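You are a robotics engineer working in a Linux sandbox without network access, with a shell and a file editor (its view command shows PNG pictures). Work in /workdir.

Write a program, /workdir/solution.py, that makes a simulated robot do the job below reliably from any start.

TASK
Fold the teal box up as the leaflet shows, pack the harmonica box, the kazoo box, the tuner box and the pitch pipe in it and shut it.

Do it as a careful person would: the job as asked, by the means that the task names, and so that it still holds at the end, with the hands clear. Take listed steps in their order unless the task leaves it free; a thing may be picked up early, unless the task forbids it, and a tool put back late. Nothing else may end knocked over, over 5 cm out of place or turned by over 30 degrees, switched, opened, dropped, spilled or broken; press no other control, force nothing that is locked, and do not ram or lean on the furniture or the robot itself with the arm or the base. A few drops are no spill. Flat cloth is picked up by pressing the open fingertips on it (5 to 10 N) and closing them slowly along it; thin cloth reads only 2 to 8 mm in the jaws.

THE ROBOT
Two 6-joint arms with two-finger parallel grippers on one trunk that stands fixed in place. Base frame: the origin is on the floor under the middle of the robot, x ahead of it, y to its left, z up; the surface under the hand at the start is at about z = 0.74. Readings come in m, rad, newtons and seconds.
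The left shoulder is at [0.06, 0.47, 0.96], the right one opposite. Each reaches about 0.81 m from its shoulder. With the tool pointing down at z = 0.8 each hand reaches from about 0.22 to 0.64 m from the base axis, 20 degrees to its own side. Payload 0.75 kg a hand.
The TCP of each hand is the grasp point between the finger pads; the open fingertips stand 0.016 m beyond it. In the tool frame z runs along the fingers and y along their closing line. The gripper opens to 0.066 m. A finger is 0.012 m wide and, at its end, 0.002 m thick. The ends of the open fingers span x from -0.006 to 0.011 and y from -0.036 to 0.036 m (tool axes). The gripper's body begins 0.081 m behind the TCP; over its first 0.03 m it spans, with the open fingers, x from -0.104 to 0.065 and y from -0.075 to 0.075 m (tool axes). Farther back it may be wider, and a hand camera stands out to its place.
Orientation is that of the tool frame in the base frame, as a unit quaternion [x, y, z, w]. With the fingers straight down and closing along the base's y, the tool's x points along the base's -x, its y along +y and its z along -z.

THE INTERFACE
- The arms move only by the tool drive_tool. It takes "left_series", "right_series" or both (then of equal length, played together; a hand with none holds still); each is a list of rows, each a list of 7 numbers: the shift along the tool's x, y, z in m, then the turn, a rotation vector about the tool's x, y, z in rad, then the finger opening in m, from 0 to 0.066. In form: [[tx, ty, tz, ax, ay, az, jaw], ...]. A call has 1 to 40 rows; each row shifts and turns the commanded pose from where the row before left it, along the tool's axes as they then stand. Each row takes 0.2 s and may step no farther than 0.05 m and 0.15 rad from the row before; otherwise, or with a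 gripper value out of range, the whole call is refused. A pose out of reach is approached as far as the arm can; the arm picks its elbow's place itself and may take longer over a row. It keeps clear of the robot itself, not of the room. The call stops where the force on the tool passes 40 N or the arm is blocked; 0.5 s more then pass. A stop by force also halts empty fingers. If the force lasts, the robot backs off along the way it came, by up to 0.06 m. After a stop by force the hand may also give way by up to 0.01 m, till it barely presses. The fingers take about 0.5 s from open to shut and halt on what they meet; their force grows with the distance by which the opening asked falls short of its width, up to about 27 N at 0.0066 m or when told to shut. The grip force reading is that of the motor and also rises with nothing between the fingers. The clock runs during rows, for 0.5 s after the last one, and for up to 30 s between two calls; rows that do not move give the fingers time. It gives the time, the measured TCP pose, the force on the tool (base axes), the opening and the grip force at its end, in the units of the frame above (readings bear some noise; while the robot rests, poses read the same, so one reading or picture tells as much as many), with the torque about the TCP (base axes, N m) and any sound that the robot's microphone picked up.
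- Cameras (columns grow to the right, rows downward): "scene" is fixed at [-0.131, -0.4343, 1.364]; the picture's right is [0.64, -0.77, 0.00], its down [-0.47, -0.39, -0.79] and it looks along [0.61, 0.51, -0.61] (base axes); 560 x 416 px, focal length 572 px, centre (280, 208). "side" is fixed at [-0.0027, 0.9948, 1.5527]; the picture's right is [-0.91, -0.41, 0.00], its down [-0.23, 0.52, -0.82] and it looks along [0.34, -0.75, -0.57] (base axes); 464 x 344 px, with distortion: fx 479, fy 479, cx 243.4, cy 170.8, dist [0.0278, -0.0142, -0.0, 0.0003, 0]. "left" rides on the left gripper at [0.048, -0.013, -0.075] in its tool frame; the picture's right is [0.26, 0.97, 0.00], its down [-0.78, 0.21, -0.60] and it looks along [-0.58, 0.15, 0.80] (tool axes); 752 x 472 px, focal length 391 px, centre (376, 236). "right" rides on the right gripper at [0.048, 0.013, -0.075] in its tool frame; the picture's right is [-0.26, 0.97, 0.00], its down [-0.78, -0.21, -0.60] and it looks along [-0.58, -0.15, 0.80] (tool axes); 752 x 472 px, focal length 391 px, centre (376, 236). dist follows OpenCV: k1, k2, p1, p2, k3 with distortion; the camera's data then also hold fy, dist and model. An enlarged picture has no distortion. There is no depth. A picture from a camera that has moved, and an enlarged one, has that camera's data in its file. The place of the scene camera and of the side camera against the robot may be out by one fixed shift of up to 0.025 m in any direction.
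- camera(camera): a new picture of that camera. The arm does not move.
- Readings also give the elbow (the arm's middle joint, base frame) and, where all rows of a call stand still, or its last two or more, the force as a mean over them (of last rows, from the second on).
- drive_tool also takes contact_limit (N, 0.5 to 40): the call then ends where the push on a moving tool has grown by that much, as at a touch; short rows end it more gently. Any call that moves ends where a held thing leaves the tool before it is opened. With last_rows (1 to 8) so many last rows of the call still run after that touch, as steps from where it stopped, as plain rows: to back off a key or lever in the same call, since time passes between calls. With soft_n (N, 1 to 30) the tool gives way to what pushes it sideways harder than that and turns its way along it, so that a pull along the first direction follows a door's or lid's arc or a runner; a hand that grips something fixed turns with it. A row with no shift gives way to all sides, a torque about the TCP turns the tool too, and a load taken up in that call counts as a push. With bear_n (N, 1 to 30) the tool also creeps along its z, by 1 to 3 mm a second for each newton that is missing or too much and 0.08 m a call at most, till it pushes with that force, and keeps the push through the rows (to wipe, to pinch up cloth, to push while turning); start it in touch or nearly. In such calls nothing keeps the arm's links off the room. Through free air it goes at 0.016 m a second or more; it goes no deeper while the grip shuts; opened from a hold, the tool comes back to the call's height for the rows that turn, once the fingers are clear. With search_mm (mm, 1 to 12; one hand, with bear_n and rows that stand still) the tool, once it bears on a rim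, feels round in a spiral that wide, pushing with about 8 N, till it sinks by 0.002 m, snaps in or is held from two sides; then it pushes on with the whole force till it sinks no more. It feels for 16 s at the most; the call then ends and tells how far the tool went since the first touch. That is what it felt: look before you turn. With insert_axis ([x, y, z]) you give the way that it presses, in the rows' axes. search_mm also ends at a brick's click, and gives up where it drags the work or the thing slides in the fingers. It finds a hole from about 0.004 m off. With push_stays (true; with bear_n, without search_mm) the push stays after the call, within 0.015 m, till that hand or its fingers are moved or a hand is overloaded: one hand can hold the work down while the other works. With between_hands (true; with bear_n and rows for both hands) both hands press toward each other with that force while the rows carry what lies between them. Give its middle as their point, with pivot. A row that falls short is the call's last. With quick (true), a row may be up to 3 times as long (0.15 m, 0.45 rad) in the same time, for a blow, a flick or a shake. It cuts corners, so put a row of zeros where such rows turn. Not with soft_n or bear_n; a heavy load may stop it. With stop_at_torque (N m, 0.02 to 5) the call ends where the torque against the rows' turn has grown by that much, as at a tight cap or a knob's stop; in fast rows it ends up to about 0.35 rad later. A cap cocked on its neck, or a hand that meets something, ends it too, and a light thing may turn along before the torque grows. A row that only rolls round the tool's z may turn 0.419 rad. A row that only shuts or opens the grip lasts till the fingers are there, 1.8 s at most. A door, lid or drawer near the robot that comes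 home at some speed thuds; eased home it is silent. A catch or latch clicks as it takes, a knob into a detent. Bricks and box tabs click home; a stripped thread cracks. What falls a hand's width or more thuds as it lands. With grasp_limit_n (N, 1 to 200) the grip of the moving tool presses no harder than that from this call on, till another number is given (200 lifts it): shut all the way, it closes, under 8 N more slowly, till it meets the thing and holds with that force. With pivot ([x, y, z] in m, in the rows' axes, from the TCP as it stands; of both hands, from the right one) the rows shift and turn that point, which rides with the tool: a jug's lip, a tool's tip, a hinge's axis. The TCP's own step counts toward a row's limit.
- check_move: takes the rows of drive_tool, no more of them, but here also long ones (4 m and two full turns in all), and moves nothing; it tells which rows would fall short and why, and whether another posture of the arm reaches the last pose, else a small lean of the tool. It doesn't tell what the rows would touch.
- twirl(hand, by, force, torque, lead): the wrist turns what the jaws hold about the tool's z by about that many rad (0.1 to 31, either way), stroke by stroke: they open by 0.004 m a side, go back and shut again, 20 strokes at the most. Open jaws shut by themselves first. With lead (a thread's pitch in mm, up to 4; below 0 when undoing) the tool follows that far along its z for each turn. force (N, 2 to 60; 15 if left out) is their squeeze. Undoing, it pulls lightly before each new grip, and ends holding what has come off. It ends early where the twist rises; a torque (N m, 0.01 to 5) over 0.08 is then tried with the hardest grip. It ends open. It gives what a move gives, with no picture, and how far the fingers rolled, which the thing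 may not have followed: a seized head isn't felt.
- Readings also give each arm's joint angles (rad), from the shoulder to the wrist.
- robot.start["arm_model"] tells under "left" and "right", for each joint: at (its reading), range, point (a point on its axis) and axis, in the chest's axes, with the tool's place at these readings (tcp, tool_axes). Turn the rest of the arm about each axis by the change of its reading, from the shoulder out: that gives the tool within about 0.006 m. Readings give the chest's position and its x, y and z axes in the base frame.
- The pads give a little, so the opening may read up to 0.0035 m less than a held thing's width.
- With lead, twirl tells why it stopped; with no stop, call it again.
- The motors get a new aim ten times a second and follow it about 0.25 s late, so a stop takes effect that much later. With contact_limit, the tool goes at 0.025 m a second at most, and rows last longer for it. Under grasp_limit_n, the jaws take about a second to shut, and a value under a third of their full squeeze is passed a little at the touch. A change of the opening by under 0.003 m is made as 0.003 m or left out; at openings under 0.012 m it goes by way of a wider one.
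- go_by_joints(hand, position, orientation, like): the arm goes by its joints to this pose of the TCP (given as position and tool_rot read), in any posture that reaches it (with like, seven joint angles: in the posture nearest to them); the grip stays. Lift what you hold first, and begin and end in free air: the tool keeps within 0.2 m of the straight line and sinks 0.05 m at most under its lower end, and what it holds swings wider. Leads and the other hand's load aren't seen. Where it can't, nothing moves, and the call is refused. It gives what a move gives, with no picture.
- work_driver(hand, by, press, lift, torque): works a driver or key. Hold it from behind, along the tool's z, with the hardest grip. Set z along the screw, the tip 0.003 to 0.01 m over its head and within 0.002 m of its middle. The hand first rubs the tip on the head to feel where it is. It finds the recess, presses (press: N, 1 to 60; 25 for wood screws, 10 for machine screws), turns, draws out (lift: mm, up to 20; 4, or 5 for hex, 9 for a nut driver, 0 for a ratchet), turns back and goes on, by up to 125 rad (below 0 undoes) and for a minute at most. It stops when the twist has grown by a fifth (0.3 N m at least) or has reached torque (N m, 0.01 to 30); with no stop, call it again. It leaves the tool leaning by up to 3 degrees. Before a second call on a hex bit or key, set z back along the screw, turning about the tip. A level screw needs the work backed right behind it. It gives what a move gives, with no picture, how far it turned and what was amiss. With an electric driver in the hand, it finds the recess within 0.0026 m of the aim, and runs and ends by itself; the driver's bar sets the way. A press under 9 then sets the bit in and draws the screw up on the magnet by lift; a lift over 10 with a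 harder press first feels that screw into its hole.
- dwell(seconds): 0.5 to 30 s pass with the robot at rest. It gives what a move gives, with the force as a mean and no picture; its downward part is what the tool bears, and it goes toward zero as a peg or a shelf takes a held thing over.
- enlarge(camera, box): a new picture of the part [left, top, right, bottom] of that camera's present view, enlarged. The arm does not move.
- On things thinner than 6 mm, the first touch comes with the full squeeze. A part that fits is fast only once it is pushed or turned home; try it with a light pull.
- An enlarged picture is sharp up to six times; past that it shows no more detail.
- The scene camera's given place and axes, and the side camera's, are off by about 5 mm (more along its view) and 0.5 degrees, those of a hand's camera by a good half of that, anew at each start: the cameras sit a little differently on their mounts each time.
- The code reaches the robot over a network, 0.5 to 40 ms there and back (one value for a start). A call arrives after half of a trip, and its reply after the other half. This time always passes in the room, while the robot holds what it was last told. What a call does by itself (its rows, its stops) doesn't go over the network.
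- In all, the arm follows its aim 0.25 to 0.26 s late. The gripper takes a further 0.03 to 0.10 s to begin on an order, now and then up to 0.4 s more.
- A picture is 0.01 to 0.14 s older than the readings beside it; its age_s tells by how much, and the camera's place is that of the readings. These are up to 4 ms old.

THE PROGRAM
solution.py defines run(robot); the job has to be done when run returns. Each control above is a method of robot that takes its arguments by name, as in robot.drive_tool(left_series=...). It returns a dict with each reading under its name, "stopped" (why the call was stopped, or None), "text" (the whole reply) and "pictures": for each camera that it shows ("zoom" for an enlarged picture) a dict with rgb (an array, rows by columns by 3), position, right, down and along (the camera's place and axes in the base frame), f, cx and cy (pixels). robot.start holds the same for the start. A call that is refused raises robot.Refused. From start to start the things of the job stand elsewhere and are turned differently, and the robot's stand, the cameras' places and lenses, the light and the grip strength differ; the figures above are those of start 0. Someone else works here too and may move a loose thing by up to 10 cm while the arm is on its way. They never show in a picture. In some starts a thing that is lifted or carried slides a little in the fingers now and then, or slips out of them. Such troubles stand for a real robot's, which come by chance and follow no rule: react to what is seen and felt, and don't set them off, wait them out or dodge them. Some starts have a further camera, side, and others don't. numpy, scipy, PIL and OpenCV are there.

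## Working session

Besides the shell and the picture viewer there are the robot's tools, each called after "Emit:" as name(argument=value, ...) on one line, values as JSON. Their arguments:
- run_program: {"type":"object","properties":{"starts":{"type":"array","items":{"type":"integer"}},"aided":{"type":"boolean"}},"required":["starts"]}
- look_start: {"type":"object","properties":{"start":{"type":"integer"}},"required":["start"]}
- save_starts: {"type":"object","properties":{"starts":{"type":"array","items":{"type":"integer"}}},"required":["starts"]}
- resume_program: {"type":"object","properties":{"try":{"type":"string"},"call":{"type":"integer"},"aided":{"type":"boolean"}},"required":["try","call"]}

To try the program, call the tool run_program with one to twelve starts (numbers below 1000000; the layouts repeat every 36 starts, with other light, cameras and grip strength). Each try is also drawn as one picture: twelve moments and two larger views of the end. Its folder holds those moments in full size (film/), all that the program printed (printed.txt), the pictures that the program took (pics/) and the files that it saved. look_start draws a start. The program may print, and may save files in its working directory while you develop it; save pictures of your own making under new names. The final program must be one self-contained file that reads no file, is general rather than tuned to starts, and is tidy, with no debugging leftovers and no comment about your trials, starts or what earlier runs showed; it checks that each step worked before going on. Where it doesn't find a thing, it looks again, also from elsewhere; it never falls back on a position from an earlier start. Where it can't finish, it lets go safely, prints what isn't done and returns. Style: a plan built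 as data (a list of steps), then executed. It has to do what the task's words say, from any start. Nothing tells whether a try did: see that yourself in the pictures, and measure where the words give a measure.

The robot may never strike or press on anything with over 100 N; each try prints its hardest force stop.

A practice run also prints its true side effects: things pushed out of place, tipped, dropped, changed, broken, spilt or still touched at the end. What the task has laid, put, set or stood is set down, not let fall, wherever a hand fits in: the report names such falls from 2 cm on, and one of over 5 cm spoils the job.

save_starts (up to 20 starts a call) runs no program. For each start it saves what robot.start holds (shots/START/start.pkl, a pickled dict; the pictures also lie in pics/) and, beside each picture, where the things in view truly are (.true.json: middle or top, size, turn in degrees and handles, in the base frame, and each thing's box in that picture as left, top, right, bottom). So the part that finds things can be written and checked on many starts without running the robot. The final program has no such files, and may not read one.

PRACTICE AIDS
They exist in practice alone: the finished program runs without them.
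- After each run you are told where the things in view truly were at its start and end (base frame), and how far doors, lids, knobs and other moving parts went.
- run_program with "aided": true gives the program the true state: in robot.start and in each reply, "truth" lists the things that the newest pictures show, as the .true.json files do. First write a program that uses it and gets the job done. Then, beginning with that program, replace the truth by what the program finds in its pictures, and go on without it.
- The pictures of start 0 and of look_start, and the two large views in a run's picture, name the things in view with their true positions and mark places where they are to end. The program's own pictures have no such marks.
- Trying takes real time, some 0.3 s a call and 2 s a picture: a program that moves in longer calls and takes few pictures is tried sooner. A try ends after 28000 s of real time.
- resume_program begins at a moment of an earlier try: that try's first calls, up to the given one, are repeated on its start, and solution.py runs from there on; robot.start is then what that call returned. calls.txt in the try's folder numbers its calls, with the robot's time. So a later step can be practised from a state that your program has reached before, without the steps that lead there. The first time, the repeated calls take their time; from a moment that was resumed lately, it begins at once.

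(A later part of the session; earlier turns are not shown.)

View /workdir/tmp/m.png

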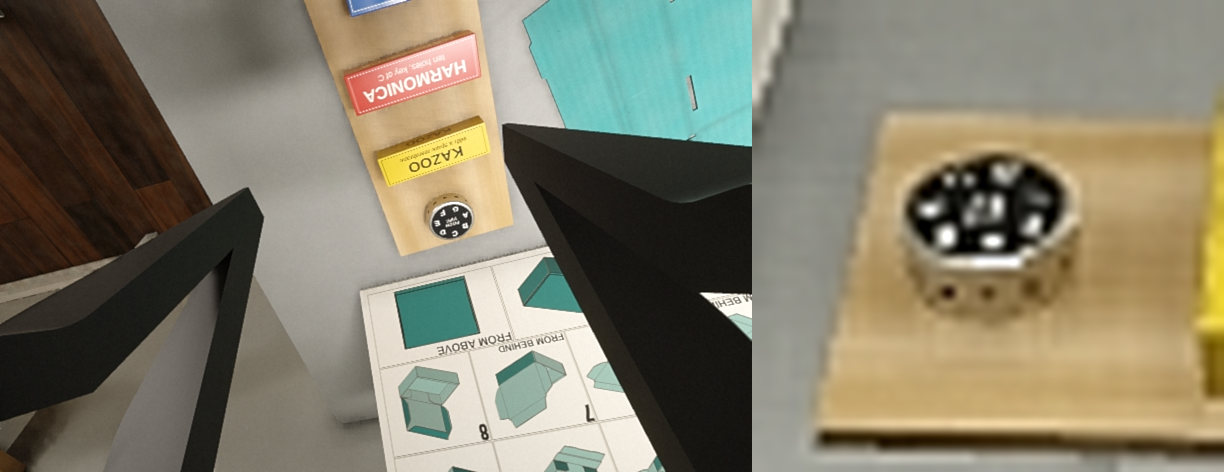

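```bash
cd /workdir && ls
```

```text
an1.py
an2.py
an3.py
an4.py
an5.py
core.py
dev.py
eartab.py
exp.py
exp_side.py
fake.py
last.sh
lay.py
lg.sh
lib0.py
lsim.py
mk.sh
mont.py
old_prim_sweep.py
outl.py
pics
prim.py
reach.py
rect.py
runs
shots
solution.py
start0
tmp
top.py
vis0.py
```

```bash
cd /workdir && cat core.py && cat dev.py
```

```text
import re

import numpy as np
from scipy.spatial.transform import Rotation as Rot

HANDS = ('left', 'right')
UP = np.array([0.0, 0.0, 1.0])
DOWN = np.diag([-1.0, 1.0, -1.0])
OPEN = 0.066
JOINTS = [0, 1, 3, 4, 5, 6]


def turn(v):
    v = np.asarray(v, float)
    a = np.sqrt(v @ v)
    if a < 1e-12:
        return np.eye(3)
    x, y, z = v / a
    K = np.array([[0, -z, y], [z, 0, -x], [-y, x, 0]])
    return np.eye(3) + np.sin(a) * K + (1 - np.cos(a)) * K @ K


def turn_of(R):
    return Rot.from_matrix(R).as_rotvec()


def unit(v):
    v = np.asarray(v, float)
    return v / np.linalg.norm(v)


def Rx(deg):
    return turn([np.radians(deg), 0, 0])


def Ry(deg):
    return turn([0, np.radians(deg), 0])


def Rz(deg):
    return turn([0, 0, np.radians(deg)])


def halves(row):
    shift, spin = np.array(row[:3]) / 2, np.array(row[3:6]) / 2
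    return [[float(x) for x in np.r_[t, spin, row[6]]] for t in (shift, turn(spin).T @ shift)]


class Unreachable(Exception):
    pass


class Arm:
    """Kinematics of one arm, and the aims that bring it to a pose in spite of its friction."""
    GIVE = np.array([6.5, 3.6, 4.2, 15, 15, 50]) / 1000
    MAX_REACH = 0.596

    def __init__(self, name, start):
        model, chest = start['arm_model'][name], np.array(start['chest position'])
        self.name = name
        self.q0 = np.array(model['at'])[JOINTS]
        self.points = np.array(model['point'])[JOINTS] + chest
        self.axes = np.array([unit(model['axis'][j]) for j in JOINTS])
        self.limits = np.array(model['range'])[JOINTS]
        self.p0 = np.array(model['tcp']) + chest
        self.R0 = Rot.from_matrix(np.array(model['tool_axes']).T).as_matrix()
        self.shoulder = self.points[1]
        self.offset = np.zeros(6)
        self.q = self.q0.copy()
        self.goal = self.q0.copy()
        self.aim = self.fk(self.q0)
        self.sense = np.zeros(6)
        self.trim = np.zeros(6)
        self.push = np.zeros(3)
        self.jaw = self.jaw_sent = OPEN
        self.lost = False

    def chain(self, q):
        R, t, axes, points = np.eye(3), np.zeros(3), [], []
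        for axis, point, angle in zip(self.axes, self.points, q - self.q0):
            axes.append(R @ axis)
            points.append(R @ point + t)
            r = turn(axis * angle)
            t, R = t + R @ (point - r @ point), R @ r
        return R @ self.p0 + t, R @ self.R0, np.array(axes), np.array(points)

    def fk(self, q):
        return self.chain(q)[:2]

    def jacobian(self, q):
        p, R, axes, points = self.chain(q)
        return p, R, np.vstack([np.cross(axes, p - points).T, axes.T])

    def ik(self, p, R, q):
        if np.linalg.norm(p - 0.2 * R[:, 2] - self.shoulder) > self.MAX_REACH:
            raise Unreachable('%s arm: too far' % self.name)
        q = np.array(q, float)
        for _ in range(60):
            p1, R1, J = self.jacobian(q)
            e = np.r_[p - p1, turn_of(R @ R1.T)]
            if np.abs(e).max() < 2e-5:
                if (q < self.limits[:, 0] + 0.04).any() or (q > self.limits[:, 1] - 0.04).any():
                    raise Unreachable('%s arm: joint at its end %s' % (self.name, q.round(2)))
                return q
            d = np.linalg.solve(J.T @ J + 1e-6 * np.eye(6), J.T @ e)
            q += d * min(1, 0.3 / np.abs(d).max())
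        raise Unreachable('%s arm: no posture' % self.name)

    def posture(self, p, R):
        """Joint angles for a pose, elbow up and wrist unflipped."""
        d = (p - 0.2 * R[:, 2] - self.shoulder)[:2]
        heading = np.arctan2(d[1], d[0])
        seed = np.array([heading, 0.4, 1.2, 0, 1.5, 0])
        twist = Rot.from_matrix(self.fk(seed)[1].T @ R).as_quat()
        seed[5] = (2 * np.arctan2(twist[2], twist[3]) * np.sign(self.axes[5] @ self.R0[:, 2]) + np.pi) % (2 * np.pi) - np.pi
        return self.ik(p, R, seed) - self.offset

    def pose(self):
        return self.fk(self.q + self.offset)

    def target(self):
        return self.fk(self.goal + self.offset)

    def lag(self, q):
        """Middle and half width of the band in which each joint comes to rest beside its aim."""
        p, R, axes, points = self.chain(q)
        masses = [(0.8, 0.3 * points[1] + 0.7 * points[2]), (0.9, points[3]), (0.7, p - 0.11 * R[:, 2])]
        load = sum(9.81 * m * np.linalg.norm((c - self.shoulder)[:2]) for m, c in masses)
        half = 0.00205 * load
        return np.array([0, 0.004 + half, 0.008, 0, 0, 0]), np.array([0.002, half, 0.008, 0.003, 0.004, 0.0035])

    def row(self, q, jaw, push):
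        """The row that takes the joints on to q while the tool pushes with the force push."""
        self.sense = np.clip(self.sense + (q - self.goal) / 0.002, -1, 1)
        self.goal, self.jaw, self.push = q, jaw, push
        middle, half = self.lag(q)
        torque = self.jacobian(q)[2][:3].T @ push
        sense = self.sense.copy()
        sense[1:3] += (np.sign(torque) - sense)[1:3] * np.clip(-push[2] / 8, 0, 1)
        aim = q - middle + half * sense + self.trim + self.GIVE * torque
        (p0, R0), (p1, R1) = self.aim, self.fk(aim)
        self.aim = p1, R1
        if abs(jaw - self.jaw_sent) >= 0.003 or jaw in (0, OPEN):
            self.jaw_sent = jaw
        return [float(x) for x in np.r_[R0.T @ (p1 - p0), turn_of(R0.T @ R1), self.jaw_sent]]


class Rig:
    def __init__(self, robot):
        self.robot = robot
        self.arm = {h: Arm(h, robot.start) for h in HANDS}
        self.note(robot.start)

    def note(self, reply):
        if 'clock' in reply:
            self.last = reply
            for h, arm in self.arm.items():
                arm.q = np.array(reply[h + '_joint angles'])[JOINTS]
        return reply

    def sync(self, hand, q=None):
        """Go by the joints, which also makes the commanded pose known again."""
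        arm = self.arm[hand]
        q = arm.q if q is None else q
        p, R = arm.fk(q)
        self.note(self.robot.go_by_joints(hand=hand, position=p.tolist(), orientation=Rot.from_matrix(R).as_quat().tolist(),
                                          like=np.insert(q, 2, 0.0).tolist()))
        arm.aim, arm.goal, arm.trim, arm.push, arm.lost = (p, R), arm.q.copy(), np.zeros(6), np.zeros(3), False

    def path(self, hand, marks, step=0.025):
        """Joint rows through marks, each (position, rotation, jaw, push); None keeps a value."""
        arm = self.arm[hand]
        (p0, R0), jaw0, push0, q, rows = arm.target(), arm.jaw, arm.push, arm.goal, []
        for mark in marks:
            mark = tuple(mark) + (None,) * (5 - len(mark))
            p, R, jaw, push, pace = (a if m is None else m for m, a in zip(mark, (p0, R0, jaw0, push0, step)))
            p, push, w = np.asarray(p, float), np.asarray(push, float), turn_of(R @ R0.T)
            n = max(1, int(np.ceil(max(np.linalg.norm(p - p0) / pace, np.linalg.norm(w) / min(0.1 if pace < 0.03 else 0.14, pace * 10),
                                       np.linalg.norm(push - push0) / 6))))
            for u in np.arange(1, n + 1) / n:
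                q = arm.ik(p0 + (p - p0) * u, turn(w * u) @ R0, q + arm.offset) - arm.offset
                rows.append((q, jaw0 + (jaw - jaw0) * u, push0 + (push - push0) * u))
            p0, R0, jaw0, push0 = p, R, jaw, push
        return rows

    def play(self, paths, holding=False, **options):
        """Send rows to the hands; gives the reason if they were stopped."""
        n = max(len(rows) for rows in paths.values())
        done = 0
        while done < n:
            before = {h: dict(vars(self.arm[h])) for h in paths}
            series, sent = {h + '_series': [] for h in paths}, []
            while done < n and len(sent) < 39:
                rows = {h: self.arm[h].row(*way[min(done, len(way) - 1)]) for h, way in paths.items()}
                long = any(np.linalg.norm(r[:3]) > 0.049 or np.linalg.norm(r[3:6]) > 0.149 for r in rows.values())
                for h, r in rows.items():
                    series[h + '_series'] += halves(r) if long else [r]
                done += 1
                sent += [done] * (1 + long)
            verdict = self.robot.check_move(**series)['text']
            if 'short' in verdict:
                for h in paths:
                    vars(self.arm[h]).update(before[h])
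                raise Unreachable(verdict)
            stopped = self.note(self.robot.drive_tool(**series, **options))['stopped']
            if stopped:
                for h in paths:
                    arm = self.arm[h]
                    arm.aim = arm.fk(arm.q - arm.lag(arm.q)[0])
                    arm.goal, arm.trim, arm.push, arm.lost = arm.q.copy(), np.zeros(6), np.zeros(3), True
                row = re.search(r'in row (\d+)', stopped)
                if holding or 'held thing' not in stopped or not row:
                    return stopped
                done = sent[int(row.group(1)) - 1]

    def move(self, hand, *marks, step=0.025, **options):
        return self.play({hand: self.path(hand, marks, step)}, **options)

    def travel(self, hand, mark):
        """Go through free air, joint by joint, to a mark."""
        arm = self.arm[hand]
        if arm.lost:
            self.sync(hand)
        q0, q1 = arm.goal, arm.posture(*mark[:2])
        way = [arm.fk(q0 + (q1 - q0) * u) for u in np.linspace(0, 1, 11)]
        n = 1 + int(10 * max(max(np.linalg.norm(b[0] - a[0]) / 0.035, np.linalg.norm(turn_of(b[1] @ a[1].T)) / 0.11)
                             for a, b in zip(way, way[1:])))
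        floor, rows = min(way[0][0][2], way[-1][0][2]), []
        for u in np.arange(1, n + 1) / n:
            q = q0 + (q1 - q0) * u
            p, R = arm.fk(q)
            rows.append((arm.ik(np.r_[p[:2], floor], R, q) if p[2] < floor - 0.001 else q, mark[2], np.zeros(3)))
        return self.play({hand: rows})

    def both(self, left, right, step=0.025):
        return self.play({'left': self.path('left', left, step), 'right': self.path('right', right, step)})

    def settle(self, hand, tolerance=0.0012, tries=4):
        """Trim the aim till the free hand stands where it was sent."""
        arm = self.arm[hand]
        goal = arm.goal.copy()
        for _ in range(tries):
            miss = arm.target()[0] - arm.pose()[0]
            if np.linalg.norm(miss) < tolerance:
                break
            d = goal - arm.q
            d[:3] = np.linalg.solve(arm.jacobian(arm.q)[2][:3, :3], miss)
            d[3:] = 0
            middle, half = arm.lag(goal)
            onward = np.where(np.abs(d) > 0.0012, np.sign(d), arm.sense)
            arm.trim = np.clip(arm.trim + np.where(onward * arm.sense > 0, 0.9, 0.6) * d, -0.02, 0.02)
            arm.sense = onward
            self.play({hand: [(goal, arm.jaw, arm.push)]})
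import pickle,os
_P=dict(kv.split('=') for kv in os.environ.get('PAR','').split())
def PAR(k,v): return float(_P.get(k,v))
START=2
LOG=open('log.txt','w')
def log(*a):
    print(*[np.round(x,4) if isinstance(x,(np.ndarray,float)) else x for x in a],file=LOG); LOG.flush()
CAL2={'left':[-0.4,-1.9,7.1,-4.8,-13.9,-34.4],'right':[-15.6,-10.9,9.9,54.5,-13.2,-9.8]}
class Dev(Rig):
    def __init__(s,robot):
        s.truth={}; s.n=-1; s.hist={}
        if 'arm_model' not in robot.start or robot.start['clock']>0:
            st=pickle.load(open('/workdir/shots/%d/start.pkl'%START,'rb'))
            for k in ('arm_model','chest position'): robot.start[k]=st[k]
            if not robot.start.get('pictures'): robot.start['pictures']=st['pictures']
            s.start_pictures=st['pictures']
        else: s.start_pictures=robot.start['pictures']
        Rig.__init__(s,robot)
        s.local=getattr(robot,'local',False) is True
        if not s.local:
            for h in HANDS: s.arm[h].offset=np.array(CAL2[h])/1000
    def note(s,r):
        s.n+=1
        for t in r.get('truth',[]): s.truth[t['name']]=t
        s.cur={t['name'] for t in r.get('truth',[])}
        if r['stopped']: log('STOP',r['stopped'])
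        elif 'clock' in r and not r['text'].strip().split('\n')[-1].startswith(('chest','stops so far')): log('TEXT',r['text'].strip().split('\n')[-1])
        for l in r['text'].split('\n'):
            if any(k in l for k in ('sound','heard','click')) and 'stops so far' not in l: log('SOUND',l[:150])
        return Rig.note(s,r)
    def cam(s,c,box=None):
        r=s.note(s.robot.enlarge(camera=c,box=[float(x) for x in box]) if box is not None else s.robot.camera(camera=c))
        return r['pictures']['zoom' if box is not None else c]
    def view(s,P,az,el,size,tag=''):
        if s.local: s.robot.draw(np.array(P),az,el,size,tag)
    def zoom(s,P,size,cam='scene'):
        if s.local: return
        c=s.start_pictures[cam]; d=np.array(P)-c['position']; z=d@c['along']
        u=c['cx']+c['f']*(d@c['right'])/z; v=c['cy']+c['f']*(d@c['down'])/z; w=size*c['f']/z/2
        H,W=c['rgb'].shape[:2]; h=w*H/W; u=np.clip(u,w,W-w); v=np.clip(v,h,H-h)
        return s.cam(cam,[u-w,v-h,u+w,v+h])
class Box:
    def __init__(s,b):
        t=b.truth['teal box']; s.p=np.array([t['centre'][0],t['centre'][1],0.74]); s.R=Rz(t['yaw'])
    def P(s,x,y,z): return s.p+s.R@np.array([x,y,z])/1000
    def inv(s,p): return s.R.T@(p-s.p)*1000
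def tipoff(side,j): return np.array([0.002,side*j/2,0.016])
def tcp(P,R,side=0,j=0): return P-R@tipoff(side,j)
def tip(b,h,side=0):
    p,R=b.arm[h].pose(); return p+R@tipoff(side,b.last[h+'_finger_gap'])
SH={'left side':'LS','right side':'RS','front wall':'FW','back wall':'BW','left front ear':'LF','right front ear':'RF','left back ear':'LB','right back ear':'RB','wall top':'WT','inner wall':'IW','lid':'LID','lid flap':'FL','left lid wing':'LW','right lid wing':'RW'}
_seen={}
def state(b,tag='',h=None,side=0,extra=''):
    t=b.truth['teal box']
    if tag.isupper(): _seen.clear()
    s=[]
    for k,v in SH.items():
        if 'teal box '+k not in b.truth: continue
        a=b.truth['teal box '+k]['now']
        if abs(a-_seen.get(v,0))>1.5: _seen[v]=a; s.append('%s=%.0f'%(v,a))
    at=np.array([t['centre'][0]*1000,t['centre'][1]*1000,t['yaw']])
    if np.abs(at-_seen.get('at',0)).max()>2: _seen['at']=at; s.insert(0,'box %d,%d,%d'%tuple(at))
    e=extra
    if h: e=' tip %s F %s'%(' '.join('%.1f'%x for x in Box(b).inv(tip(b,h,side))),' '.join('%.0f'%x for x in b.last[h+'_ft_force']))
    log('%.0f'%b.last['clock'],tag,*(['tilt%d'%t['tilt']] if t['tilt'] else []),*s,e)
    if b.local and PAR('con',0): log('    ',b.robot.contacts())
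```

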